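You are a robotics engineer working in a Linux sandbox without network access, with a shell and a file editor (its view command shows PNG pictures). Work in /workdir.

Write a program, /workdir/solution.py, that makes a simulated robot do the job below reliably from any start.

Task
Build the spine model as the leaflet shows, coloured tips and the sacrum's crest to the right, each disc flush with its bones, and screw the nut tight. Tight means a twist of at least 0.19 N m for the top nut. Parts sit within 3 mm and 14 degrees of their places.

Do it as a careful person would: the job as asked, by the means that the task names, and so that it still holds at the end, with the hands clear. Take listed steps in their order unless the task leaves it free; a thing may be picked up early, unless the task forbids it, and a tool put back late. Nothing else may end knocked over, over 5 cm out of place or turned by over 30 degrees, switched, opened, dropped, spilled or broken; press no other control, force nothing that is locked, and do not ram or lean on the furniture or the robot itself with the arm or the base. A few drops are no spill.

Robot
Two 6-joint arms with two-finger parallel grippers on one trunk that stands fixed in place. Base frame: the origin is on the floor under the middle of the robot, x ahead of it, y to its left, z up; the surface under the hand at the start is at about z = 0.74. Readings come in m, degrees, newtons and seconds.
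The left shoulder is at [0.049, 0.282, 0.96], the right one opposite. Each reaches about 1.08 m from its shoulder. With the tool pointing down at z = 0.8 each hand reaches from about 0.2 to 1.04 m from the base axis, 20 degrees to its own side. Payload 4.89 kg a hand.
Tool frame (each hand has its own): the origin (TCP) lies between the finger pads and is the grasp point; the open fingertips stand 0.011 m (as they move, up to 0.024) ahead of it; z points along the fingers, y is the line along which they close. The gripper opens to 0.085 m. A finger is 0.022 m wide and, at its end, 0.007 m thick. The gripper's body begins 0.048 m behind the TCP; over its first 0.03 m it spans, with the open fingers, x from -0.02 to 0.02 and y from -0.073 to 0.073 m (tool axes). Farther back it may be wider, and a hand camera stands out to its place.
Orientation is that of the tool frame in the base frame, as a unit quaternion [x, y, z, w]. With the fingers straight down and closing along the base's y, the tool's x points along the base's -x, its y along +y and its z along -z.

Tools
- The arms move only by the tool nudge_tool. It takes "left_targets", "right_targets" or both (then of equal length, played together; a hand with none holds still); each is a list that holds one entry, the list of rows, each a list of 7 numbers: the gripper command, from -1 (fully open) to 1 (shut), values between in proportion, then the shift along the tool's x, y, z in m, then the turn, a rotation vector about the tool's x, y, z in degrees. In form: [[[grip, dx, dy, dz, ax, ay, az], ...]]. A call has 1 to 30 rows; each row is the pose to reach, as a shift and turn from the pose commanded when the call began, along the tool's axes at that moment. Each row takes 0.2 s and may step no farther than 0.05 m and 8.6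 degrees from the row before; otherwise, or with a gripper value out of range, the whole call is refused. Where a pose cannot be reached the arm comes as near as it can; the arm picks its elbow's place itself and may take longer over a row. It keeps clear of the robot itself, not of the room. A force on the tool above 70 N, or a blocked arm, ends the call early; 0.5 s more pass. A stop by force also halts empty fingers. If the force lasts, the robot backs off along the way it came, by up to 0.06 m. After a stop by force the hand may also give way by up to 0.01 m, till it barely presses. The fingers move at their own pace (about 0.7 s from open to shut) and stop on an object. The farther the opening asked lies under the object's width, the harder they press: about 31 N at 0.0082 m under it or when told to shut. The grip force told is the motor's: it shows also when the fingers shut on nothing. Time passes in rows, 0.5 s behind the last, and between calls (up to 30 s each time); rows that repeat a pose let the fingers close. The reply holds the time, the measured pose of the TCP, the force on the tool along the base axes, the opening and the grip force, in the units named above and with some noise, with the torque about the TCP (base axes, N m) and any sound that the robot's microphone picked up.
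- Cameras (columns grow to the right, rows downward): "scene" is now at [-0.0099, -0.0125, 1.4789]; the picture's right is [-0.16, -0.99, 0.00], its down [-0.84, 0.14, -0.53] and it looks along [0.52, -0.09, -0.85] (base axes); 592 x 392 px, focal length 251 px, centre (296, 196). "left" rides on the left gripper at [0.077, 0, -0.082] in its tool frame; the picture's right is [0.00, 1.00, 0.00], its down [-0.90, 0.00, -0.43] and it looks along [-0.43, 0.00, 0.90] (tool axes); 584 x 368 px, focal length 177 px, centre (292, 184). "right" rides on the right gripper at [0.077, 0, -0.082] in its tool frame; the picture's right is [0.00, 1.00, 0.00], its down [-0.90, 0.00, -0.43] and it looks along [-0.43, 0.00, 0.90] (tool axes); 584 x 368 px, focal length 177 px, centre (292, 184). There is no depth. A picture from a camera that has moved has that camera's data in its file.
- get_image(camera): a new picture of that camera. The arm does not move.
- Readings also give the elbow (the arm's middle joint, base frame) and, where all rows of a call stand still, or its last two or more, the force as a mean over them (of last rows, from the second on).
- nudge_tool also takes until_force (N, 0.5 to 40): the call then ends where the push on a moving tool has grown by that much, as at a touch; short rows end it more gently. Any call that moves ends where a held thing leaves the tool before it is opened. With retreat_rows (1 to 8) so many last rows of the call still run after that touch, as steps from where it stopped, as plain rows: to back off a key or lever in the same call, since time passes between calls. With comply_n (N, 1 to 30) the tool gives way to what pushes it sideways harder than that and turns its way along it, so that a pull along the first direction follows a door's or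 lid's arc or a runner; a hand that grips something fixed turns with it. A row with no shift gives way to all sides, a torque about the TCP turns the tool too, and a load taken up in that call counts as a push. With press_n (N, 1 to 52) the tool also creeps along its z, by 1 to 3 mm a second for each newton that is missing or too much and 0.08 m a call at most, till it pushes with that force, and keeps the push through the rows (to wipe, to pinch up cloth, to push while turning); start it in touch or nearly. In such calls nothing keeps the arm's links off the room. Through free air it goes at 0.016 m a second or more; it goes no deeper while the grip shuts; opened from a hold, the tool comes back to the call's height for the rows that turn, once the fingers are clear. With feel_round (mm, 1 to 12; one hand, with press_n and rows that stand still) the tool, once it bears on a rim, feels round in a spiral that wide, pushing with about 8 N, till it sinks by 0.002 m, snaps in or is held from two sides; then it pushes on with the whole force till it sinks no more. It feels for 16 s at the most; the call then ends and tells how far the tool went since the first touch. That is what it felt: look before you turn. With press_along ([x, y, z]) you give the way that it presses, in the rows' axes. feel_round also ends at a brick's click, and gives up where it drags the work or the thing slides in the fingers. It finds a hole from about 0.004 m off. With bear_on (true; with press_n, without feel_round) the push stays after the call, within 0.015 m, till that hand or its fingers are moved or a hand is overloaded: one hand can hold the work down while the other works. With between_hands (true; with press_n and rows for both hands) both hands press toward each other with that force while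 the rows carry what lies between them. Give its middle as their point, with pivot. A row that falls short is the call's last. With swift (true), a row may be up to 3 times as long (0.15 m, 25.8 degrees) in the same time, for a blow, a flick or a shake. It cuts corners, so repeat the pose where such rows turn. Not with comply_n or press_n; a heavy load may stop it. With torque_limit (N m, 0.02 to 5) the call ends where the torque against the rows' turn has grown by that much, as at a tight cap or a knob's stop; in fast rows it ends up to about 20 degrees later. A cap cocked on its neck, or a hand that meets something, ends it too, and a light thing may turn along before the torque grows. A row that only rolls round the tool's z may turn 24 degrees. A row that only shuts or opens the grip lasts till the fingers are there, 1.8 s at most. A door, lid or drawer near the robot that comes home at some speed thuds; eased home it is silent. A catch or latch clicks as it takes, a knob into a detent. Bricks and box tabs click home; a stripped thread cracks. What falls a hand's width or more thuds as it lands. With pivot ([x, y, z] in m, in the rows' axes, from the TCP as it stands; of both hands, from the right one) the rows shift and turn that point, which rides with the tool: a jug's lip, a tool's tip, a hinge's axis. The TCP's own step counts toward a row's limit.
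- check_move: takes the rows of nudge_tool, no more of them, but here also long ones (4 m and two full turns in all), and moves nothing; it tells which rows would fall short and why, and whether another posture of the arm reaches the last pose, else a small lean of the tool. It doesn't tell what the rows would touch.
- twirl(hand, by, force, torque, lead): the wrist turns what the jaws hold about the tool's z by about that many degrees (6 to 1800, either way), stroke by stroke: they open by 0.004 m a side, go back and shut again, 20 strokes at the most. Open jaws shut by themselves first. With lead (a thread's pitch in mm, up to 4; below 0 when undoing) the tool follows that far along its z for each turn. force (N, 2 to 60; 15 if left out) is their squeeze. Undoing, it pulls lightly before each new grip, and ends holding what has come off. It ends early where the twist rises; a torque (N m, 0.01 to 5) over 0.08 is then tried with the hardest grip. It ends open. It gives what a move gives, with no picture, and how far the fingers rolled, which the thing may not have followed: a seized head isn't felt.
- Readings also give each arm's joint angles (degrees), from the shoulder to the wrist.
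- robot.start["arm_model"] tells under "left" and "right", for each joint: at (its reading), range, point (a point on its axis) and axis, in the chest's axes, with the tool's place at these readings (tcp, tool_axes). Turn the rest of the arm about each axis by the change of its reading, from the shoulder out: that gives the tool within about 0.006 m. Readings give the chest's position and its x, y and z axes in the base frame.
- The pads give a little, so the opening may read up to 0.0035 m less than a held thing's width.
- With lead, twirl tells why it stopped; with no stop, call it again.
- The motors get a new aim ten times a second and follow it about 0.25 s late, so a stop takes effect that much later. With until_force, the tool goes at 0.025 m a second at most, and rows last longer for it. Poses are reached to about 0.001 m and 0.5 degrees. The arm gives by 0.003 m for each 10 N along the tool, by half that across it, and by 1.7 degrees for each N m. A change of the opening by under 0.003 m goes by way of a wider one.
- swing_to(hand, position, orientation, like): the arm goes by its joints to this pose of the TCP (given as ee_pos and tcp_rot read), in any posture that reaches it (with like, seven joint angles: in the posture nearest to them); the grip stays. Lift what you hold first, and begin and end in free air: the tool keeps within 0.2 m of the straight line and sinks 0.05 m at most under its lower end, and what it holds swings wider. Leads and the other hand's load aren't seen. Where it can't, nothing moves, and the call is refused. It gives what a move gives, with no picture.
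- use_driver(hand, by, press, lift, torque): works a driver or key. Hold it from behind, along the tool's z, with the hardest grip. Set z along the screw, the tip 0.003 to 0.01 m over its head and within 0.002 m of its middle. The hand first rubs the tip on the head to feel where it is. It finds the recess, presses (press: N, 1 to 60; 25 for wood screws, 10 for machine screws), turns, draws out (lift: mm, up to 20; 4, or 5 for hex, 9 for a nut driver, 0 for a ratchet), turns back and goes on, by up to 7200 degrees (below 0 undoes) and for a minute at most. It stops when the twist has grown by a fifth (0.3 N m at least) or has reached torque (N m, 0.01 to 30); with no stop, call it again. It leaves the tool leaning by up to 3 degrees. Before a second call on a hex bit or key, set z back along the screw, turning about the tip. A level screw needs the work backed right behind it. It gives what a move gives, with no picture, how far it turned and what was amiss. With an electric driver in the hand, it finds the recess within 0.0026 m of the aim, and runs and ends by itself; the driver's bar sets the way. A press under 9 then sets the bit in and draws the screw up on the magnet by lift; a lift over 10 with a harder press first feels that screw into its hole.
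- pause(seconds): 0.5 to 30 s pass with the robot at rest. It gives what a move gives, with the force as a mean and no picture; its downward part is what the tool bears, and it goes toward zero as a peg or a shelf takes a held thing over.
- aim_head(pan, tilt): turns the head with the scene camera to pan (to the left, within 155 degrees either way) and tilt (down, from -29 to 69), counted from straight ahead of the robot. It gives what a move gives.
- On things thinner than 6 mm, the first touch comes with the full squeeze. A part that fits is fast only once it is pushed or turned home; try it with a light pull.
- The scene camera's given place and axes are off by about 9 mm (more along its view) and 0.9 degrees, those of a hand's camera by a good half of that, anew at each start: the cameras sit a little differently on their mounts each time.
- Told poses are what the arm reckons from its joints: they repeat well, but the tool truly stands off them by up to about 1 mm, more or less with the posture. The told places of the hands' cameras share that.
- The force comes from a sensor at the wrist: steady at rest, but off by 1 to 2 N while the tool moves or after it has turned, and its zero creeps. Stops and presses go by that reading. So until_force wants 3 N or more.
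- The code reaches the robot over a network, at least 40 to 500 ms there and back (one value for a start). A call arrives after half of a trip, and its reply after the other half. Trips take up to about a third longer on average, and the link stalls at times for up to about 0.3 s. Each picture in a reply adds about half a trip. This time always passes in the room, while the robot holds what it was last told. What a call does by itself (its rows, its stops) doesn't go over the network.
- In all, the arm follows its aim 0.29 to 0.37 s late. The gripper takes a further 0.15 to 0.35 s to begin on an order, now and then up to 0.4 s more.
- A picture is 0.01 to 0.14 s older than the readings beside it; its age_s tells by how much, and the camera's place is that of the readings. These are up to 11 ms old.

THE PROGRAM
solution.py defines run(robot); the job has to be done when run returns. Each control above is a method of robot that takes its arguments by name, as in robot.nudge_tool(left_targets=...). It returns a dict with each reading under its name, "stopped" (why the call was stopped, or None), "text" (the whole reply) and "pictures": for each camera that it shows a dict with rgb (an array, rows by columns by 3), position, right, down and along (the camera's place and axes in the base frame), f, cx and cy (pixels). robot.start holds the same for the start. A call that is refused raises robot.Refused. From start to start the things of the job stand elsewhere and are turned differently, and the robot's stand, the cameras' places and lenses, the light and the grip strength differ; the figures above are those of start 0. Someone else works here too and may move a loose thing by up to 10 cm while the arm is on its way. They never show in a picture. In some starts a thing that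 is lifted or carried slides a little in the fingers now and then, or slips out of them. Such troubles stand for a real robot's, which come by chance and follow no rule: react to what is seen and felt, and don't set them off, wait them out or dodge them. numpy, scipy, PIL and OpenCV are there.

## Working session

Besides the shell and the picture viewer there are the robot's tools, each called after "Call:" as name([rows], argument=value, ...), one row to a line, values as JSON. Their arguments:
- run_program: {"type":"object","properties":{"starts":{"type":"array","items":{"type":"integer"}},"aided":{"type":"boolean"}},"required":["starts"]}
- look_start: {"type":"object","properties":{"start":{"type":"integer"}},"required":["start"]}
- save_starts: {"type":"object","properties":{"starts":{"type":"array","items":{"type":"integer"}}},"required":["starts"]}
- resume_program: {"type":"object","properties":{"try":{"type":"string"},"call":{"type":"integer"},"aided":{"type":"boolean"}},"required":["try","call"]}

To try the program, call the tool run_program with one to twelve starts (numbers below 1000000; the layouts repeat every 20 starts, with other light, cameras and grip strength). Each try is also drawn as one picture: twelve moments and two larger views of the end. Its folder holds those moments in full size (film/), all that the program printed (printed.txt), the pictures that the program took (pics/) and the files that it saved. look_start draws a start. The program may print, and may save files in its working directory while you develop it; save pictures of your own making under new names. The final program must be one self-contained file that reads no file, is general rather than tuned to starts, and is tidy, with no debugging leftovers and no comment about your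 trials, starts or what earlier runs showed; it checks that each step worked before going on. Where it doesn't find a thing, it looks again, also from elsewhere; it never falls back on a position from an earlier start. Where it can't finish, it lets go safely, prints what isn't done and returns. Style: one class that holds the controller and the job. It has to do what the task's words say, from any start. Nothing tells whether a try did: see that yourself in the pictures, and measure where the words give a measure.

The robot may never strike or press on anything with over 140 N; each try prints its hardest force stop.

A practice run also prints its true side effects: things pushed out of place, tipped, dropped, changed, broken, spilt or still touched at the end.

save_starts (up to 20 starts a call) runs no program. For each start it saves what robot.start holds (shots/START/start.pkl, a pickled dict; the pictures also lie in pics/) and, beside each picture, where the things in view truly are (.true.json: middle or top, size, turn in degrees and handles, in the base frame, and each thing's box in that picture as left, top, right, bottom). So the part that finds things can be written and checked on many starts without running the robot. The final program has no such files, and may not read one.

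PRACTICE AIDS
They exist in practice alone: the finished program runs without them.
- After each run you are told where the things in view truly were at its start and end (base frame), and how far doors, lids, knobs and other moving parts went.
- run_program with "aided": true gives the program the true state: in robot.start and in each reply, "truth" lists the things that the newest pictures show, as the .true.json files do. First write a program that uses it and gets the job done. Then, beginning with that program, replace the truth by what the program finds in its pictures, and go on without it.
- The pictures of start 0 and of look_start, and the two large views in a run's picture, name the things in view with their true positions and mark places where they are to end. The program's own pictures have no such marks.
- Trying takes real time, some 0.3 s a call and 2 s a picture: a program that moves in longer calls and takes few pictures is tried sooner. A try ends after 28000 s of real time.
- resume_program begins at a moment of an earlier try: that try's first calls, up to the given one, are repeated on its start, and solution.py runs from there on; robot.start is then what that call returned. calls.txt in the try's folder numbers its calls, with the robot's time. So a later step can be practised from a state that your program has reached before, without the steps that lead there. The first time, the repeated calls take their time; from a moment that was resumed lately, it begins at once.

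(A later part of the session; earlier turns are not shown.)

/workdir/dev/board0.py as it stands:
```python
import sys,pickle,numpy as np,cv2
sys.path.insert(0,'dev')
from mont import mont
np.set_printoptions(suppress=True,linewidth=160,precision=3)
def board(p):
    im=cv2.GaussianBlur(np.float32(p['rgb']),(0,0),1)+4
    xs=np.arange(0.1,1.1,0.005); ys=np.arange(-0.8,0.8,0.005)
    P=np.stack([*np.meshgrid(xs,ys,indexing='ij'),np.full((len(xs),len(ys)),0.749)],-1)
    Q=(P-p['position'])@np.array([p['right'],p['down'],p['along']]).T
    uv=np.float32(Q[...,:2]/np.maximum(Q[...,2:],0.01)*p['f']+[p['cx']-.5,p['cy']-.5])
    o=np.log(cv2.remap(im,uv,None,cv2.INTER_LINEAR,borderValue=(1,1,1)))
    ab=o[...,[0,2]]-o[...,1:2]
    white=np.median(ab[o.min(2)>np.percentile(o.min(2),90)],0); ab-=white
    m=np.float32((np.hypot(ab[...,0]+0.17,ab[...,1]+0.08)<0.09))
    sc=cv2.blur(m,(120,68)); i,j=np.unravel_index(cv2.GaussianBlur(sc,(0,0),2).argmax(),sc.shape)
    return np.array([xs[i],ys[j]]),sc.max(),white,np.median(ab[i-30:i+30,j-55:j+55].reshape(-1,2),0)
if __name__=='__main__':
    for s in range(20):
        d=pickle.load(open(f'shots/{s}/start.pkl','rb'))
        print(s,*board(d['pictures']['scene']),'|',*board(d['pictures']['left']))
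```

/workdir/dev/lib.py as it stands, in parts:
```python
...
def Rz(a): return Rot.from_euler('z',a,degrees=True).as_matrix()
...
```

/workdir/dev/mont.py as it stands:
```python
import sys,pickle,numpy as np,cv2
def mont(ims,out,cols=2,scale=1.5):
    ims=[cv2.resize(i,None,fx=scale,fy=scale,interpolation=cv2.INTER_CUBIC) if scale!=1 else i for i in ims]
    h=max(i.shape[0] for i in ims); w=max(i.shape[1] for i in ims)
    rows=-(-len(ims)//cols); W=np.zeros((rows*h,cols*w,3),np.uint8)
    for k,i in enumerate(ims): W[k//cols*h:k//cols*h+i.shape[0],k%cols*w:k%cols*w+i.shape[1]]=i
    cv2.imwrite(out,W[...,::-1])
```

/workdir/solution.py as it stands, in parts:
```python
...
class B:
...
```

```bash
cd /workdir && cat runs/008_start9/pics/008_left.json; cat > dev/leaf.py <<'E'
import sys,pickle,numpy as np,cv2
sys.path.insert(0,'dev')
from mont import mont
from lib import Rz
ims=[]
for s in [1,3,4,5,8,9,10,11,13,14,17,18]:
    S=pickle.load(open(f'runs/008_start{s}/shots.pkl','rb'))
    T={t['name']:t for x in S for t in x['truth']}
    L=T.get('spine leaflet'); st=np.array(T['rod stand']['centre'])
    print(s,st,L and (np.round(L['centre']-st,3),L['yaw']), [k for k in T if 'mat' in k or 'board' in k or 'table' in k])
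    if s in (1,4,9,14): ims+= [S[0]['pic']['rgb'],S[6]['pic']['rgb'],S[10]['pic']['rgb']]
mont(ims,'pics/m1.png',3,1)
E
python dev/leaf.py
```

```text
{"position": [0.5004, 0.01, 1.1693], "right": [0.0029, 1.0, -0.0034], "down": [0.9722, -0.002, 0.2338], "along": [0.2338, -0.004, -0.9722], "f": 177.4, "cx": 292.0, "cy": 184.0, "age_s": 0.037}1 [ 0.615 -0.075  0.884] (array([ 0.331, -0.079, -0.011]), -88.0) ['spine kit board']
3 [ 0.465 -0.025  0.884] (array([ 0.352, -0.039, -0.011]), -80.0) ['spine kit board']
4 [0.515 0.025 0.884] (array([ 0.333,  0.02 , -0.011]), -91.0) ['spine kit board']
5 [ 0.465 -0.075  0.884] (array([ 0.358, -0.042, -0.011]), -85.0) ['spine kit board']
8 [0.465 0.025 0.884] (array([ 0.324,  0.025, -0.011]), -93.0) ['spine kit board']
9 [ 0.465 -0.125  0.884] (array([ 0.339, -0.036, -0.011]), -93.0) ['spine kit board']
10 [ 0.415 -0.125  0.884] (array([ 0.317, -0.069, -0.011]), -92.0) ['spine kit board']
11 [0.465 0.025 0.884] (array([ 0.364, -0.033, -0.011]), -96.0) ['spine kit board']
13 [ 0.465 -0.075  0.884] (array([ 0.328, -0.072, -0.011]), -84.0) ['spine kit board']
14 [ 0.565 -0.025  0.884] (array([ 0.324, -0.103, -0.011]), -90.0) ['spine kit board']
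17 [0.515 0.025 0.884] (array([ 0.357,  0.003, -0.011]), -83.0) ['spine kit board']
18 [ 0.565 -0.075  0.884] (array([ 0.321,  0.079, -0.011]), -92.0) ['spine kit board']
```

View /workdir/pics/m1.png

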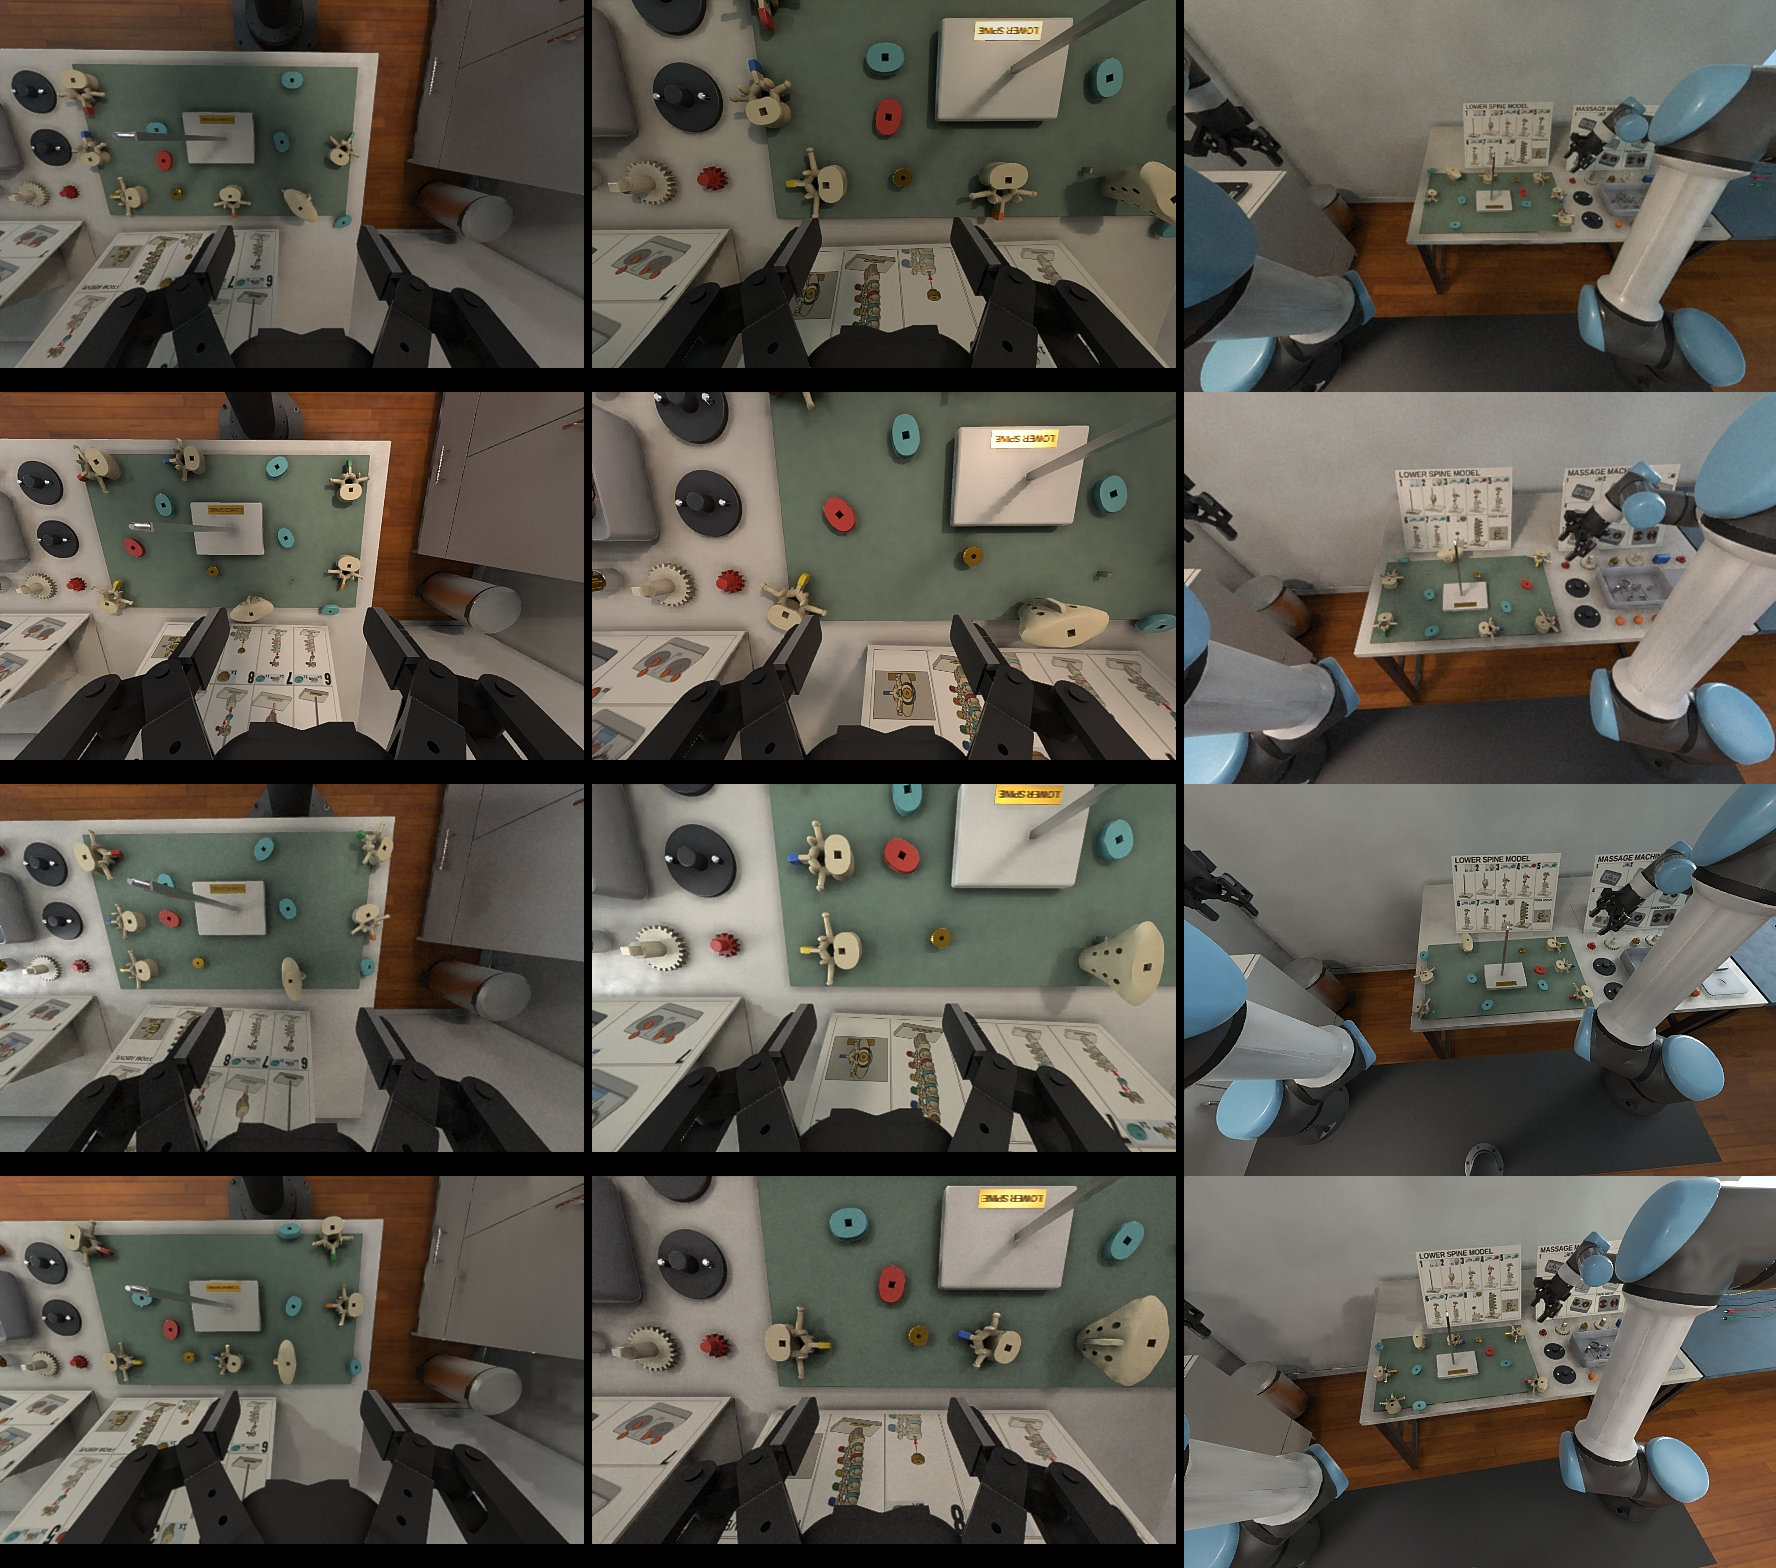

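```bash
cd /workdir && cat > dev/leaf.py <<'E'
import sys,pickle,numpy as np,cv2,os
sys.path.insert(0,'dev')
from mont import mont
from lib import Rz
from board0 import board
def warp(p,c,yaw,k=1):
    u,v=np.meshgrid(np.linspace(.21,-.21,int(280*k)),np.linspace(1,0,int(190*k)))
    P=np.stack([-0.0965+v*0.124,u,0.74+v*0.265],-1)@Rz(yaw).T+[c[0],c[1],0]
    Q=(P-p['position'])@np.array([p['right'],p['down'],p['along']]).T
    return cv2.remap(p['rgb'],np.float32(Q[...,:2]/Q[...,2:]*p['f']+[p['cx']-.5,p['cy']-.5]),None,cv2.INTER_CUBIC)
ref=np.float32(warp(pickle.load(open('shots/8/start.pkl','rb'))['pictures']['scene'],[0.789,0.05],-3,0.25)).mean(2).ravel()
ims=[]
for s in range(20):
    f=f'runs/008_start{s}/shots.pkl'
    p=pickle.load(open(f,'rb'))[-1]['pic'] if os.path.exists(f) else pickle.load(open(f'shots/{s}/start.pkl','rb'))['pictures']['scene']
    b=board(p)[0]
    best=max(((np.corrcoef(np.float32(warp(p,b+[x,y],a,.25)).mean(2).ravel(),ref)[0,1],x,y,a) for x in np.arange(.27,.38,.008) for y in np.arange(-.13,.13,.008) for a in(-9,-5,-2,2,5,9)))
    print(s,np.round(best,2),end='; ')
    im=np.float32(warp(p,b+best[1:3],best[3])); im=im/np.percentile(im,80,axis=(0,1))*220; m=im.mean(2,keepdims=True)
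    ims.append(np.uint8(np.clip(m+(im-m)*3,0,255)))
mont(ims,'pics/m1.png',5,1)
E
python dev/leaf.py
```

```text
0 [0.52 0.32 0.07 2.  ]; 1 [ 0.56  0.3  -0.08  2.  ]; 2 [ 0.69  0.33  0.09 -5.  ]; 3 [ 0.58  0.32 -0.03  9.  ]; 4 [0.56 0.3  0.02 2.  ]; 5 [ 0.47  0.33 -0.05  5.  ]; 6 [0.37 0.32 0.08 2.  ]; 7 [ 0.31  0.33  0.08 -9.  ]; 8 [ 0.56  0.3   0.02 -5.  ]; 9 [ 0.49  0.32 -0.03 -2.  ]; 10 [ 0.55  0.29 -0.07 -2.  ]; 11 [ 0.66  0.34 -0.03 -5.  ]; 12 [ 0.6   0.31 -0.05  2.  ]; 13 [ 0.34  0.32 -0.07  5.  ]; 14 [ 0.67  0.29 -0.11  2.  ]; 15 [ 0.6   0.32 -0.    2.  ]; 16 [ 0.6   0.36  0.01 -9.  ]; 17 [ 0.4   0.34 -0.    9.  ]; 18 [ 0.7   0.29  0.08 -2.  ]; 19 [ 0.24  0.32  0.1  -9.  ]; 
```

View /workdir/pics/m1.png

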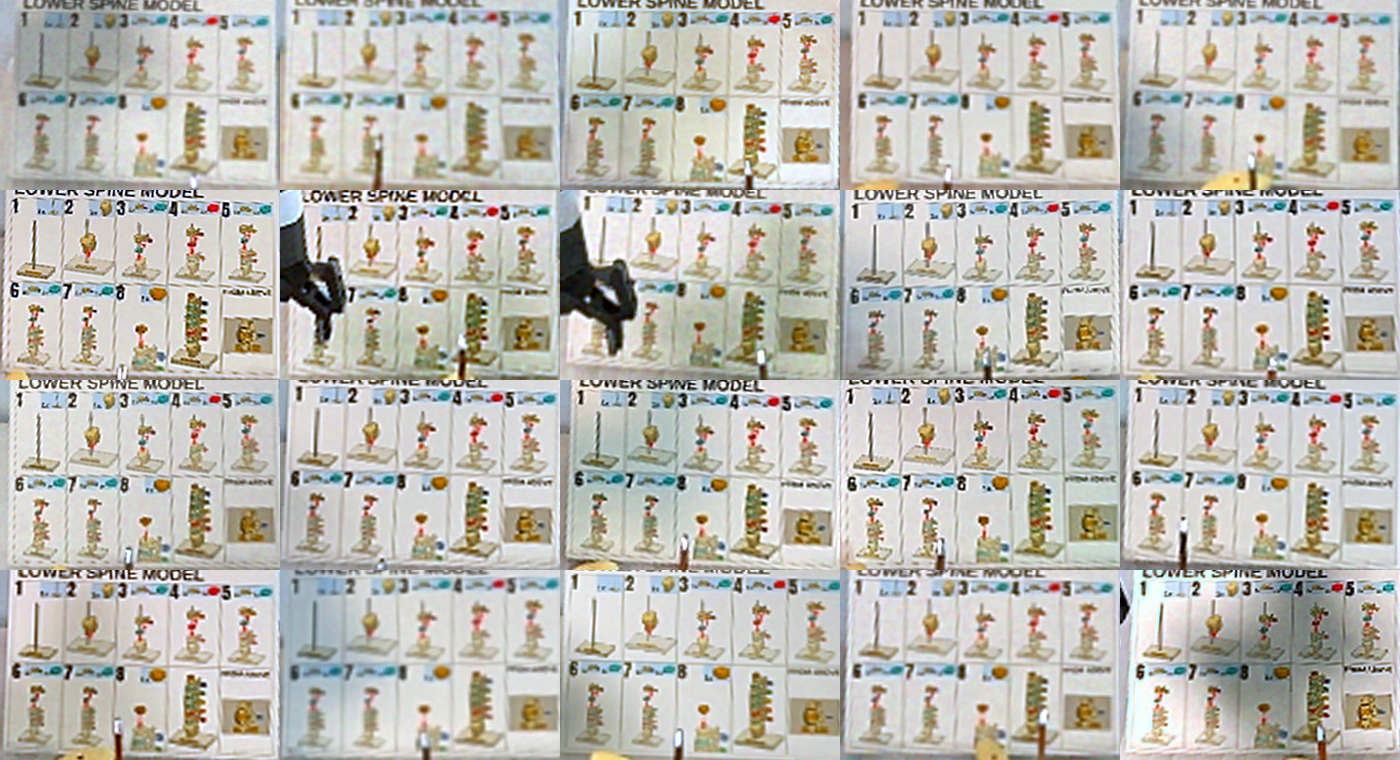

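```bash
mkdir -p /workdir/src && cd /workdir && cat > src/a_geometry.py <<'E'
"""Builds the lower spine model on its rod stand and tightens the top nut.

Things are found by their colours and then measured by fitting their outlines to the hand cameras'
pictures.  Poses are 4 x 4 matrices in metres; the shapes are written down in millimetres.
"""
from functools import lru_cache
from itertools import product
from types import SimpleNamespace as Record

import cv2
import numpy as np
from scipy.spatial.transform import Rotation

MM = 0.001
UP = np.array([0.0, 0.0, 1.0])


# ---------------------------------------------------------------------------------- geometry

def shift(*offset):
    pose = np.eye(4)
    pose[:3, 3] = np.ravel(offset)
    return pose


def spin(degrees):
    """The turn by a rotation vector."""
    pose = np.eye(4)
    pose[:3, :3] = cv2.Rodrigues(np.radians(np.array(degrees, float)))[0]
    return pose


def turn(axis, degrees):
    return spin(np.eye(3)["xyz".index(axis)] * degrees)


def turn_of(pose):
    return Rotation.from_matrix(pose[:3, :3]).as_rotvec(degrees=True)


def at(pose, position):
    """The same orientation at another position."""
    pose = pose.copy()
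    pose[:3, 3] = position
    return pose


def inverse(pose):
    return np.linalg.inv(pose)


def apply(pose, points):
    return points @ pose[:3, :3].T + pose[:3, 3]


def length(vectors):
    return np.linalg.norm(vectors, axis=-1)


def tilt_of(pose):
    return np.degrees(np.arccos(np.clip(pose[2, 2], -1, 1)))


def yaw_of(pose):
    return np.degrees(np.arctan2(pose[1, 0] - pose[0, 1], pose[0, 0] + pose[1, 1]))


def levelled(pose, height):
    return at(turn("z", yaw_of(pose)), [pose[0, 3], pose[1, 3], height])


def grid(*axes):
    return np.stack(np.meshgrid(*axes, indexing="ij"), -1)


E
cat > src/b_shapes.py <<'E'
# ------------------------------------------------------------------------------------ shapes
# A part's origin is the middle of its hole's lower end; its x axis points to the tip or crest.

def ball(centre, radii, count=40):
    index = np.arange(count) + 0.5
    z = 1 - 2 * index / count
    across = np.sqrt(1 - z * z)
    return centre + np.c_[across * np.cos(2.4 * index), across * np.sin(2.4 * index), z] * radii


def bar(start, end, radius):
    return np.r_[ball(start, radius), ball(end, radius)]


def oval(z, a, b, x=0.0, front=2.0, back=None, count=40):
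    angle = np.arange(count) * 2 * np.pi / count
    cos, sin = np.cos(angle), np.sin(angle)
    power = 2 / np.where(cos > 0, back or front, front)
    return np.c_[x + a * np.sign(cos) * abs(cos) ** power, b * np.sign(sin) * abs(sin) ** power,
                 np.full(count, z)]


def oblong(z, a, b, x=0.0, y=0.0, cuts=1):
    corners = np.array([[a, -b], [a, b], [-a, b], [-a, -b], [a, -b]], float) + [x, y]
    sides = [np.linspace(p, q, cuts, endpoint=False) for p, q in zip(corners, corners[1:])]
    return np.c_[np.concatenate(sides), np.full(4 * cuts, z)]


def loft(rings):
    return [np.r_[lower, upper] for lower, upper in zip(rings, rings[1:])]


def blade(outline, half):
    return np.array([[x, y, z] for x, z in outline for y in (-half, half)], float)


def make_shape(name, layers, marks=(), **facts):
    """Layers hold (colour, convex piece) with one outline; marks are (colour, flat loop)."""
    vertices = []

    def enter(colour, points):
        first = sum(map(len, vertices))
        vertices.append(points * MM)
        return Record(colour=colour, index=np.arange(first, first + len(points)))

    layers = [[enter(*piece) for piece in layer] for layer in layers]
    marks = [enter(*mark) for mark in marks]
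    return Record(name=name, layers=layers, marks=marks, vertices=np.concatenate(vertices), **facts)


def make_part(name, pieces, height, hole, **facts):
    marks = [("hole", hole + [0, 0, height]), ("hole", hole[::-1])]
    return make_shape(name, [pieces], marks, height=height * MM, **facts)


SQUARE_HOLE = oblong(0, 4.16, 4.16)


def vertebra(colour, a, b, x, span):
    body = loft([oval(z, a * f, b * f, x, 2.2, 2.62)
                 for z, f in [(0, 1), (2.6, 1.05), (13, 0.93), (23.4, 1.05), (26, 1)]])
    side = [bar([-3, 13.8, 15.6], [10.4, 13.8, 15.6], 5), bar([10.4, 13.8, 15.6], [20, 0, 13], 5.1),
            bar([6, 15, 16.3], [9.9, span, 17.2], 3.7), ball([9.9, span, 17.2], 4.6),
            ball([13.9, 15, 21.6], [5.4, 4, 9.4]), ball([18.2, 8.9, 7.4], [4.7, 3.5, 6.1])]
    arch = side + [piece * [1, -1, 1] for piece in side]
    arch.append(blade([(19, 7.1), (32.9, 5), (32.9, 18.6), (19, 19.4)], 2.7))
    tip = blade([(32.9, 3.4), (44, 3.4), (47, 6.1), (47, 15), (43, 17.8), (32.9, 19.4)], 3.5)
    behind = [x + a, 0, 0]
    pieces = [("bone", piece) for piece in body + [piece + behind for piece in arch]]
    return make_part(colour + " vertebra", pieces + [(colour, tip + behind)], 26, SQUARE_HOLE)


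def disc(colour):
    rings = [oval(z, 16.55 - inset, 23.15 - inset, 0, 2.25)
             for z, inset in [(0, 0.95), (1.5, 0), (8.5, 0), (10, 0.95)]]
    return make_part(colour + " disc", [(colour, np.concatenate(rings))], 10, SQUARE_HOLE)


def sacrum():
    body = loft([oval(z, a, b, x, 2.1) for z, a, b, x in
                 [(0, 14.5, 16.2, 0), (14, 13.9, 22.6, 0), (28, 13, 29.8, 0), (40, 14.6, 41.5, 0), (47, 16.5, 47.2, 0), (53, 19.3, 50.3, 0), (60, 15.9, 43.8, 0)]])
    crest = blade([(8, 6), (20, 8), (31, 30), (32, 46), (26, 52), (14, 52)], 3.5)
    return make_part("sacrum", [("bone", piece) for piece in body + [crest]], 60, SQUARE_HOLE)


def top_nut():
    collar = np.r_[oval(0, 8, 8), oval(4, 8, 8)]
    wheel = np.concatenate([oval(z, r, r) for z, r in [(4, 12), (5, 12.7), (14, 12.7), (15, 12)]])
    return make_part("top nut", [("brass", collar), ("brass", wheel)], 15, oval(0, 3.2, 3.2))


def rod_stand():
    plate = np.concatenate([oblong(z, 75 - inset, 55 - inset, 12) for z, inset in [(0, 0), (16, 0), (18, 2)]])
    shaft = loft([oblong(z, 4, 4) for z in np.linspace(18, 252, 6)])
    thread = np.concatenate([oval(z, r, r) for z, r in [(252, 2.8), (269, 2.8), (270, 1.8)]])
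    return make_shape("stand", [[("white", plate)], [("any", piece) for piece in shaft + [thread]]],
                      [("any", oblong(18, 37, 8.5, 12, -40))])


BOARD = make_shape("board", [], [("mat", oblong(0, 170, 300, cuts=20))])
STAND = rod_stand()
SACRUM, TEAL_DISC, NUT = sacrum(), disc("teal"), top_nut()
LEAFLET = [SACRUM,
           TEAL_DISC, vertebra("red", 16.85, 25.1, -1.7, 42.4),
           disc("red"), vertebra("orange", 16.4, 23.95, -4.7, 39.6),
           TEAL_DISC, vertebra("yellow", 16.0, 22.85, -5.6, 43.8),
           TEAL_DISC, vertebra("green", 15.3, 21.9, -3.7, 37.9),
           TEAL_DISC, vertebra("blue", 14.8, 20.4, 0.3, 33.6),
           NUT]


E
cat > src/c_vision.py <<'E'
# ------------------------------------------------------------------------------------ vision

# Hue and its spread in degrees, least and most saturation.
PAINTS = {"mat": (148, 25, 0.1, 0.4), "teal": (183, 12, 0.3, 1), "bone": (42, 15, 0.13, 0.45),
          "brass": (44, 10, 0.55, 1), "red": (2, 10, 0.4, 1), "orange": (26, 8, 0.6, 1),
          "yellow": (50, 8, 0.6, 1), "green": (138, 18, 0.5, 1), "blue": (220, 15, 0.45, 1),
          "white": (0, 1000, 0, 0.08)}
MAT_TINT = np.array([0.856, 1.0, 0.93])


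def likeness(rgb, colour):
    """How well white-balanced pixels match a paint, from 0 to 1."""
    hue, spread, least, most = PAINTS[colour]
    h, s, v = cv2.split(cv2.cvtColor(np.maximum(rgb, 0), cv2.COLOR_RGB2HSV))
    off = (((h - hue + 180) % 360 - 180) / spread) ** 4
    off += (np.maximum(least - s, 0) / (0.3 * least + 1e-6)) ** 2
    off += (np.maximum(s - most, 0) / 0.06) ** 2
    return np.exp(-np.minimum(off, 30)) * np.clip(v / 15 - 1, 0, 1)


def eye(view):
    return view.told @ view.mount.pose


def project(view, points):
    """Pixels and camera coordinates of points in the base frame."""
    seen = apply(inverse(eye(view)), points)
    return seen[..., :2] / np.maximum(seen[..., 2:], MM) * view.focal + view.centre, seen


def sample(image, pixels, kind=cv2.INTER_LINEAR):
    return cv2.remap(image, np.float32(pixels), None, kind)


def framed(view, pixels, margin=4):
    rows, columns = view.rgb.shape[:2]
    return ((pixels > margin) & (pixels < [columns - 1 - margin, rows - 1 - margin])).all(-1)


def unhidden(view, points, thing=None):
    """Which points no box of the view's screens (the hand, the stack, a held part) hides."""
    free = np.ones(len(points), bool)
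    for owner, pose, boxes in view.screens:
        if not any(thing is other for other in owner):
            origin = apply(inverse(pose), eye(view)[:3, 3])
            rays = apply(inverse(pose), points) - origin + 1e-9
            steps = (boxes - origin)[:, :, None] / rays
            enter, leave = steps.min(1).max(-1), steps.max(1).min(-1)
            free &= ~((enter < leave) & (enter < 1) & (enter > 0)).any(0)
    return free


def pose_in(view, thing):
    return view.tool @ thing.pose if thing.held else thing.pose


def outline(view, thing, spacing=2.0):
    """Points of the thing's visible outline and marks, with their normals in the picture."""
    shape = thing.shape
    points = apply(pose_in(view, thing), shape.vertices)
    pixels, seen = project(view, points)
    ahead = seen[:, 2] > 0.02
    if not (ahead & framed(view, pixels)).any():
        return None
    found = []
    for layer in shape.layers + [shape.marks]:
        loops = []
        for piece in layer:
            index = piece.index
            if layer is shape.marks:
                a, b, c = seen[index[np.arange(3) * len(index) // 3]]
                normal = np.cross(b - a, c - a)
                if -normal @ a > (0.4 if piece.colour == "hole" else 0) * length(normal) * length(a):
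                    loops.append((piece.colour, index[::-1]))
            elif ahead[index].all():
                hull = cv2.convexHull(np.float32(pixels[index]), returnPoints=False)
                loops.append((piece.colour, index[hull[:, 0]]))
        if not loops:
            continue
        first = np.concatenate([loop for _, loop in loops])
        second = np.concatenate([np.roll(loop, -1) for _, loop in loops])
        colours = np.concatenate([[colour] * len(loop) for colour, loop in loops])
        sides = pixels[second] - pixels[first]
        sizes = length(sides) * (ahead[first] & ahead[second])
        ends = np.cumsum(sizes)
        marks = np.arange(spacing / 2, ends[-1], spacing)
        side = np.searchsorted(ends, marks)
        share = 1 - ((ends[side] - marks) / sizes[side])[:, None]
        first, second = first[side], second[side]
        spots = pixels[first] + sides[side] * share
        normals = sides[side, ::-1] / sizes[side, None] * [1, -1]
        share = share * seen[first, 2:] / (share * seen[first, 2:] + (1 - share) * seen[second, 2:])
        places = points[first] * (1 - share) + points[second] * share
        keep = framed(view, spots)
        if layer is not shape.marks and keep.any():
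            corner = spots[keep].min(0) - 4
            mask = np.zeros(np.int32((spots[keep].max(0) + 4 - corner) * 3)[::-1], np.uint8)
            for _, loop in loops:
                cv2.fillConvexPoly(mask, np.int32((pixels[loop] - corner) * 48), 1, shift=4)
            for step in (0.5, 2.5):
                column, row = np.int32((spots + normals * step - corner)[keep] * 3 + 0.5).T
                keep[keep] = mask[row, column] == 0
        keep[keep] = unhidden(view, places[keep], thing)
        found.append((places[keep], spots[keep], normals[keep], colours[side][keep]))
    if sum(len(places) for places, *_ in found) < 8:
        return None
    places, spots, normals, colours = map(np.concatenate, zip(*found))
    return Record(places=places, spots=spots, normals=normals, colours=colours)


def find_edges(view, line, reach):
    """The offset in pixels from each outline point to the best edge near it, and its weight."""
    steps = np.arange(-reach - 2, reach + 2.01, 0.25)
    across = line.spots[:, None] + line.normals[:, None] * steps[:, None]
    along = line.normals[:, None, ::-1] * [1, -1]
    profile = sum(sample(view.rgb, across + along * k, cv2.INTER_CUBIC) for k in (-0.7, 0, 0.7)) / 3
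    bright = profile.max(2)
    contrast = length(profile[:, 10:-4] - profile[:, 4:-10]) / (bright[:, 7:-7] + 30)
    suits = np.ones_like(contrast)
    for colour in set(line.colours) - {"any"}:
        rows = line.colours == colour
        if colour == "hole":
            suits[rows] = np.clip(3 - 3 * bright[rows, :-14] / (bright[rows, 14:].clip(0) + 1), 0, 1)
        else:
            like = likeness(profile[rows], colour)
            suits[rows] = (0.3 + 0.7 * like[:, :-14]) * (1 - 0.6 * like[:, 14:])
    peaks = (contrast[:, 1:-1] >= contrast[:, 2:]) & (contrast[:, 1:-1] >= contrast[:, :-2])
    merit = (contrast ** 2 / (contrast ** 2 + 0.12 ** 2) * suits)[:, 1:-1] * peaks
    steps = steps[8:-8]
    best = (merit * np.sqrt(contrast[:, 1:-1]) * np.exp(-0.5 * (steps / reach) ** 2)).argmax(1)
    rows = np.arange(len(best))
    before, peak, after = (contrast[rows, best + k] for k in range(3))
    fine = np.clip((before - after) / np.minimum(before - 2 * peak + after, -1e-9), -1, 1)
    return steps[best] + fine / 8, merit[rows, best]


def fit(views, freedoms, reaches=(4, 3, 2, 1.5, 1.5)):
    """Moves things and camera mounts till the outlines meet the edges in the pictures.

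    Each freedom is (thing or mount, how far it may be off along and about its own axes in mm and
    degrees)."""
    stiffness = 1 / np.concatenate([np.array(spread, float) for _, spread in freedoms]) ** 2
    moved = np.zeros(len(stiffness))
    slots = {id(item): np.arange(6 * k, 6 * k + 6) for k, (item, _) in enumerate(freedoms)}
    things = [item for item, _ in freedoms if hasattr(item, "shape")]
    for reach in reaches:
        matrix, pull = np.diag(stiffness), -stiffness * moved
        for view, thing in product(views, things):
            line = outline(view, thing, 6.0 if thing.shape is BOARD else 2.0)
            if line is None:
                continue
            offsets, weights = find_edges(view, line, reach)
            weights = weights / (1 + (4 * offsets / reach) ** 2) / 0.7 ** 2
            seen = project(view, line.places)[1]
            slope = np.c_[line.normals, -(line.normals * seen[:, :2]).sum(1) / seen[:, 2]]
            slope *= view.focal / seen[:, 2:]
            own = inverse(pose_in(view, thing)) @ eye(view)
            blocks = [(thing, slope @ own[:3, :3].T, apply(own, seen))]
            if id(view.mount) in slots:
                blocks.append((view.mount, -slope, seen))
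            rates = np.hstack([np.c_[g * MM, np.radians(np.cross(arm, g))] for _, g, arm in blocks])
            slot = np.concatenate([slots[id(item)] for item, _, _ in blocks])
            matrix[np.ix_(slot, slot)] += rates.T * weights @ rates
            pull[slot] += rates.T @ (weights * offsets)
        change = np.linalg.solve(matrix, pull)
        moved += change
        for item, _ in freedoms:
            step = change[slots[id(item)]]
            item.pose = item.pose @ at(spin(step[3:]), step[:3] * MM)


def support(views, thing):
    """The share of the thing's outline that lies on edges, and how many points of it are seen."""
    votes = []
    for view in views:
        line = outline(view, thing)
        if line is not None:
            offsets, weights = find_edges(view, line, 3)
            votes.extend(np.minimum(weights * 2, 1) * np.exp(-(offsets / 1.2) ** 2))
    return (np.mean(votes) if votes else 0.0), len(votes)


E
cat > dev/build.sh <<'E'
#!/bin/bash
cd /workdir; cat src/[a-y]_*.py > dev/spine.py
if [ "$1" = final ]; then cp dev/spine.py solution.py; fi
if [ "$1" = debug ]; then cat dev/spine.py src/z_debug.py > solution.py; fi
E
chmod +x dev/build.sh; dev/build.sh
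cat > dev/h.py <<'E'
import sys,pickle,numpy as np,cv2,time
sys.path.insert(0,'/workdir/dev')
from mont import mont
import spine as sp
from spine import *
np.set_printoptions(suppress=True,linewidth=170,precision=2)
STARTS=[1,3,4,5,8,9,10,11,13,14,17,18]
def toolpose(st,h):
    T=shift(st[h+'_ee_pos']); T[:3,:3]=Rotation.from_quat(st[h+'_tcp_rot']).as_matrix(); return T
def crop(view,things,size=300,box=None,gain=1):
    L=[outline(view,t) for t in things]; L=[l for l in L if l is not None]
    if not L: return None
    U=np.concatenate([l.spots for l in L]); B=L[0].spots if box is None else box
    o=(B.min(0)+B.max(0))/2; k=(size-10)/(np.ptp(B,axis=0).max()+10)
    im=cv2.warpAffine(np.uint8(np.clip(view.rgb*gain,0,255)),np.c_[np.eye(2)*k,size/2-o*k],(size,size),flags=cv2.INTER_CUBIC)
    for u in U: cv2.circle(im,np.int32((u-o)*k+size/2+.5),1,(255,0,255),-1)
    return im
def full(view,things,k=2):
    im=cv2.resize(np.uint8(np.clip(view.rgb,0,255)),None,fx=k,fy=k,interpolation=cv2.INTER_CUBIC)
    for t in things:
        l=outline(view,t)
        if l is not None:
            for u in l.spots: cv2.circle(im,np.int32((u+.5)*k),0 if k<2 else 1,(255,0,255),-1)
    return im
def desc(T): return '%s y%.1f t%.1f'%(np.round(T[:3,3]*1000,1),yaw_of(T),tilt_of(T))
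E
python - <<'E'
import sys; sys.path.insert(0,'dev')
from h import *
S=pickle.load(open('runs/007_start0/shots.pkl','rb'))
for i,s in enumerate(S): print(i,s['tag'],s['cam'],s['cam']!='scene' and s['state'][s['cam']+'_grip_width'],end='; ')
print({(t['name'],tuple(t['size'])) for s in S for t in s['truth']})
mont([S[i]['pic']['rgb'] for i in (2,3,4,10,11,15)],'pics/m1.png',3,1)
E
```

```text
0 side left 0.0852; 1 side left 0.0852; 2 shut left 0.0499; 3 sacrum right 0.0835; 4 sacrum right 0.0844; 5 sacrum right 0.084; 6 above left 0.0496; 7 thread left 0.0496; 8 square left 0.0496; 9 away left 0.0668; 10 shut left 0.0329; 11 above left 0.0329; 12 thread left 0.0329; 13 square left 0.0329; 14 away left 0.0488; 15 shut right 0.0256; 16 above right 0.0256; 17 nutside left 0.0488; 18 nutside left 0.0488; 19 nutside left 0.0488; 20 nutside left 0.0488; 21 nutside left 0.0488; 22 nutside left 0.0488; {('model sacrum', (0.051, 0.1, 0.06)), ('red-tipped vertebra', (0.081, 0.095, 0.031)), ('top nut', (0.026, 0.026, 0.015)), ('spine leaflet', (0.42, 0.193, 0.265)), ('kneading disc', (0.086, 0.086, 0.022)), ('rod stand', (0.15, 0.11, 0.27)), ('green-tipped vertebra', (0.079, 0.085, 0.031)), ('orange-tipped vertebra', (0.08, 0.089, 0.031)), ('drive gear', (0.064, 0.064, 0.042)), ('yellow-tipped vertebra', (0.08, 0.097, 0.031)), ('blue-tipped vertebra', (0.077, 0.077, 0.031)), ('spinal disc', (0.033, 0.046, 0.01)), ('spine kit board', (0.6, 0.34, 0.021)), ('idler gear', (0.034, 0.034, 0.021))}
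```

View /workdir/pics/m1.png

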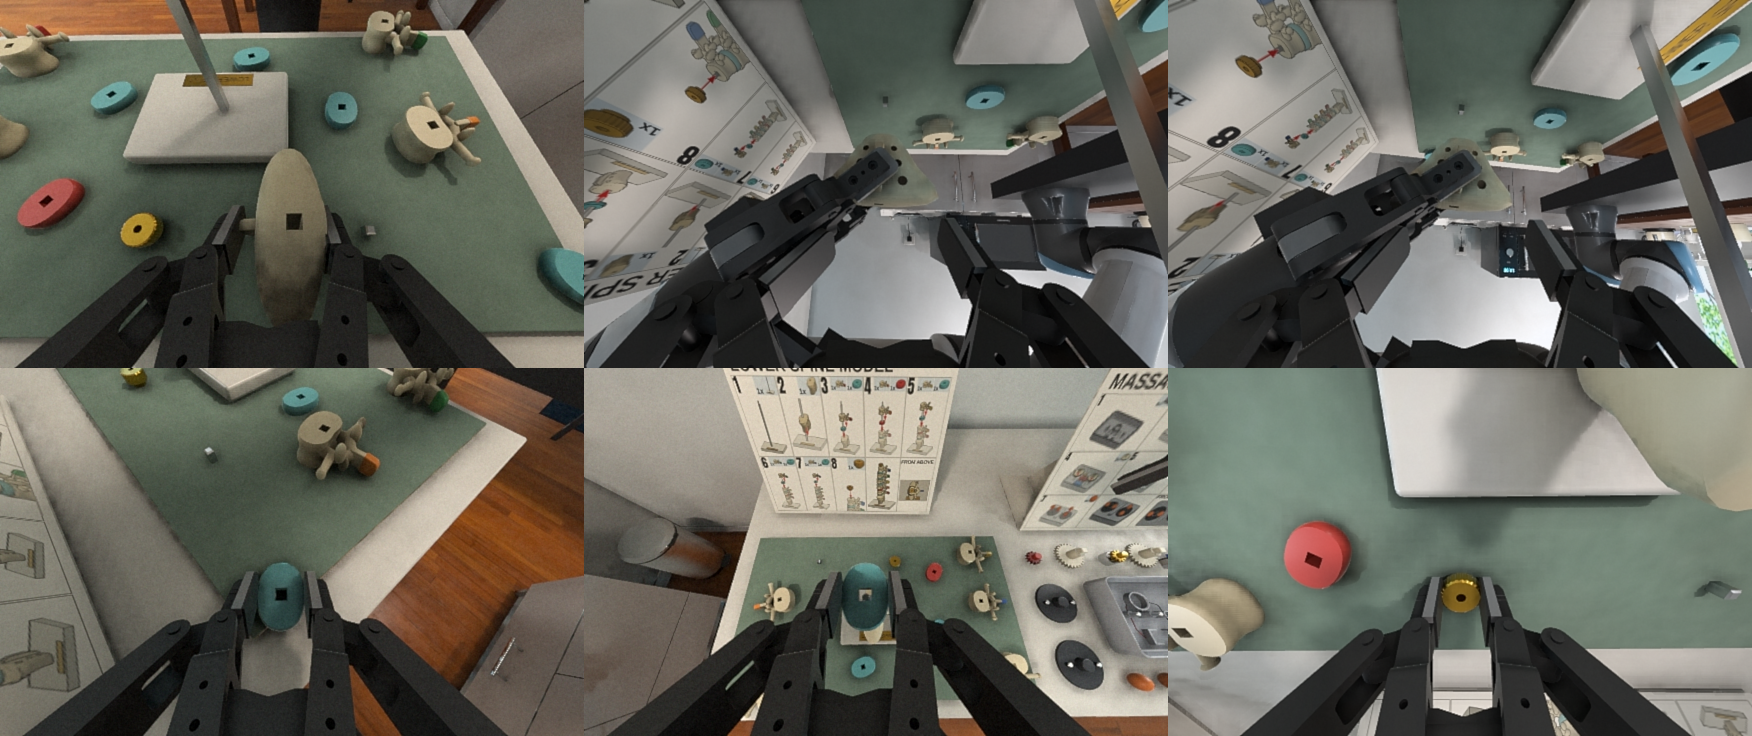

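```bash
cd /workdir && cat >> dev/h.py <<'E'
from board0 import board as board0
def fingertip(w): return np.sqrt(0.05715**2-(w/2-0.0049)**2)-0.0327
def hboxes(w):
    t,y=fingertip(w)/MM,w/2/MM
    side=np.array([[[-11,y,t-40],[11,y+8,t]],[[-14,y,t-60],[14,y+20,t-36]],[[-14,y,-100],[14,y+32,t-46]],[[-20,y-2,-100],[20,y+20,t-56]]])
    other=side[:,::-1]*[1,-1,1]; b=np.r_[side,other,[[[-20,-38,-102],[20,38,-48]]]]
    return np.stack([b.min(1),b.max(1)],1)*MM
def mkview(s,mounts,board):
    p=s['pic']; h=s['cam']; T=shift(p['position']); R=np.array([p['right'],p['down'],p['along']]).T; T[:3,:3]=Rotation.from_matrix(R).as_matrix()
    tool=toolpose(s['state'],h)
    v=Record(rgb=np.float32(p['rgb']),told=T,mount=mounts[h],focal=p['f'],centre=np.array([p['cx'],p['cy']])-.5,tool=tool,hand=h,w=s['state'][h+'_grip_width'])
    v.screens=[((),tool,(getattr(sp,'hand_boxes',None) or hboxes)(v.w))]
    P=apply(board.pose,grid(np.arange(-.15,.15,.01),np.arange(-.28,.28,.01),[0.]).reshape(-1,3))
    px,seen=project(v,P); ok=framed(v,px)&(seen[:,2]>.02)&unhidden(v,P)
    c=sample(cv2.blur(v.rgb,(3,3)),px[ok][None])[0]+1 if ok.sum()>20 else MAT_TINT[None]*100
    g=np.median(c/c[:,1:2],0); v.gain=MAT_TINT/g; v.level=np.median(c[:,1]); v.rgb=v.rgb*np.float32(v.gain*100/v.level)
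    return v
def load(s):
    S=pickle.load(open(f'runs/008_start{s}/shots.pkl','rb')); T={(t['name'],tuple(t['centre'])):t for x in S for t in x['truth']}
    return S,list(T.values())
E
cat > dev/t1.py <<'E'
from h import *
ims=[]
for s in STARTS:
    S,T=load(s); t0=time.time()
    board=Record(shape=BOARD,held=None,pose=shift(*board0(pickle.load(open(f'shots/{s}/start.pkl','rb'))['pictures']['scene'])[0],0.749))
    mounts={h:Record(pose=np.eye(4)) for h in('left','right')}
    V=[mkview(x,mounts,board) for x in S[:10]]
    fit(V,[(board,[30,30,.1,.01,.01,5])],(16,12,8))
    fit(V,[(board,[30,30,5,.01,.01,5])]+[(m,[5,5,5,.5,.5,.5]) for m in mounts.values()],(8,6,4,3,2,1.5))
    st=[t for t in T if t['name']=='rod stand'][0]
    print(s,desc(shift(-np.array(st['centre'])*[1,1,0])@board.pose),'%.2f %d'%support(V,board),*[np.r_[m.pose[:3,3]*1000,turn_of(m.pose)] for m in mounts.values()],'%.1f'%(time.time()-t0))
    if s in(1,9): print(np.array([[*v.gain[[0,2]],v.level] for v in V]).T)
    if s==9: mont([full(v,[board],1) for v in V[:6]],'pics/m1.png',3,1)
E
python dev/t1.py
```

```text
1 [ 20.4  -0.3 749.9] y0.1 t0.0 0.75 3688 [-3.719 -5.824 -6.909 -0.321  0.403 -0.298] [-1.074  1.376 -0.577 -0.094  0.056  0.316] 0.4
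[[ 0.964  0.964  0.966  0.961  0.972  0.936  0.931  0.933  0.929  0.934]
 [ 1.09   1.089  1.085  1.093  1.092  1.16   1.161  1.155  1.158  1.154]
 [76.121 79.931 79.458 76.3   65.964 82.283 78.601 88.437 84.073 85.309]]
3 [ 18.7  -0.6 749.6] y0.4 t0.0 0.67 3616 [ 4.41   0.386 -8.967 -0.006 -0.461 -0.438] [-1.151  0.064 -1.535  0.184 -0.078 -0.393] 0.4
4 [ 20.4  -0.4 747. ] y0.1 t0.0 0.72 3695 [-3.949  1.787  6.44  -0.366  0.268 -0.126] [ 0.002 -2.683  1.234  0.236 -0.542  0.199] 0.4
5 [ 19.3   0.7 748.4] y0.2 t0.0 0.71 3709 [ 0.255 -0.967 -7.416 -0.143  0.037 -0.13 ] [-1.634 -4.002 -5.959 -0.392  0.139  0.222] 0.4
8 [ 21.   -0.  748.3] y0.0 t0.0 0.75 3746 [-1.661 -1.804  0.572  0.233  0.46  -0.039] [ 1.219 -1.441 -3.032  0.019 -0.07   0.197] 0.4
9 [ 20.3  -1.  747.6] y-0.2 t0.0 0.76 3821 [ 1.502 -3.116  2.997 -0.338 -0.437  0.162] [ 1.946 -2.878 -2.005 -0.917  0.34   0.186] 0.4
[[  0.976   0.975   0.976   0.97    0.981   0.974   0.971   0.973   0.971   0.981]
 [  1.069   1.07    1.067   1.064   1.078   1.079   1.079   1.078   1.077   1.076]
 [ 95.744  91.25   86.52   88.132  74.766 105.322 112.754 105.25  100.011  97.377]]
10 [ 20.   -0.6 747.9] y0.1 t0.0 0.80 3720 [ 3.357  2.148 -4.415  0.402 -0.301  0.115] [-9.722 -3.724  3.033  0.235 -0.025  0.057] 0.4
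11 [ 19.7  20.5 748.7] y0.1 t0.0 0.50 3759 [ 3.625  6.528  1.195 -0.359  0.058 -0.584] [-4.692 -4.653  4.693  0.129  0.58  -0.382] 0.4
13 [ 21.    0.1 747.4] y0.1 t0.1 0.75 3781 [-4.427 -0.941  1.654 -0.006  0.021 -0.128] [-1.7   -1.446 -6.468 -0.364  0.481 -0.283] 0.3
14 [ 19.5   1.1 748.1] y0.1 t0.0 0.74 3735 [-5.336  0.947 -9.264  0.077 -0.218  0.255] [-0.05  -1.33  -0.248  0.164 -0.141 -0.136] 0.4
17 [ 20.4  -0.  747.3] y-0.1 t0.0 0.68 3790 [-2.986  2.739 -5.647  0.061 -0.212  0.132] [ 1.471 -1.728  3.663  0.19  -0.194  0.156] 0.3
18 [ 20.1  -0.8 747.8] y0.0 t0.0 0.69 3770 [-3.779  0.954 -4.533 -0.247  0.219 -0.508] [5.624 0.265 1.963 0.563 0.385 0.209] 0.3
```

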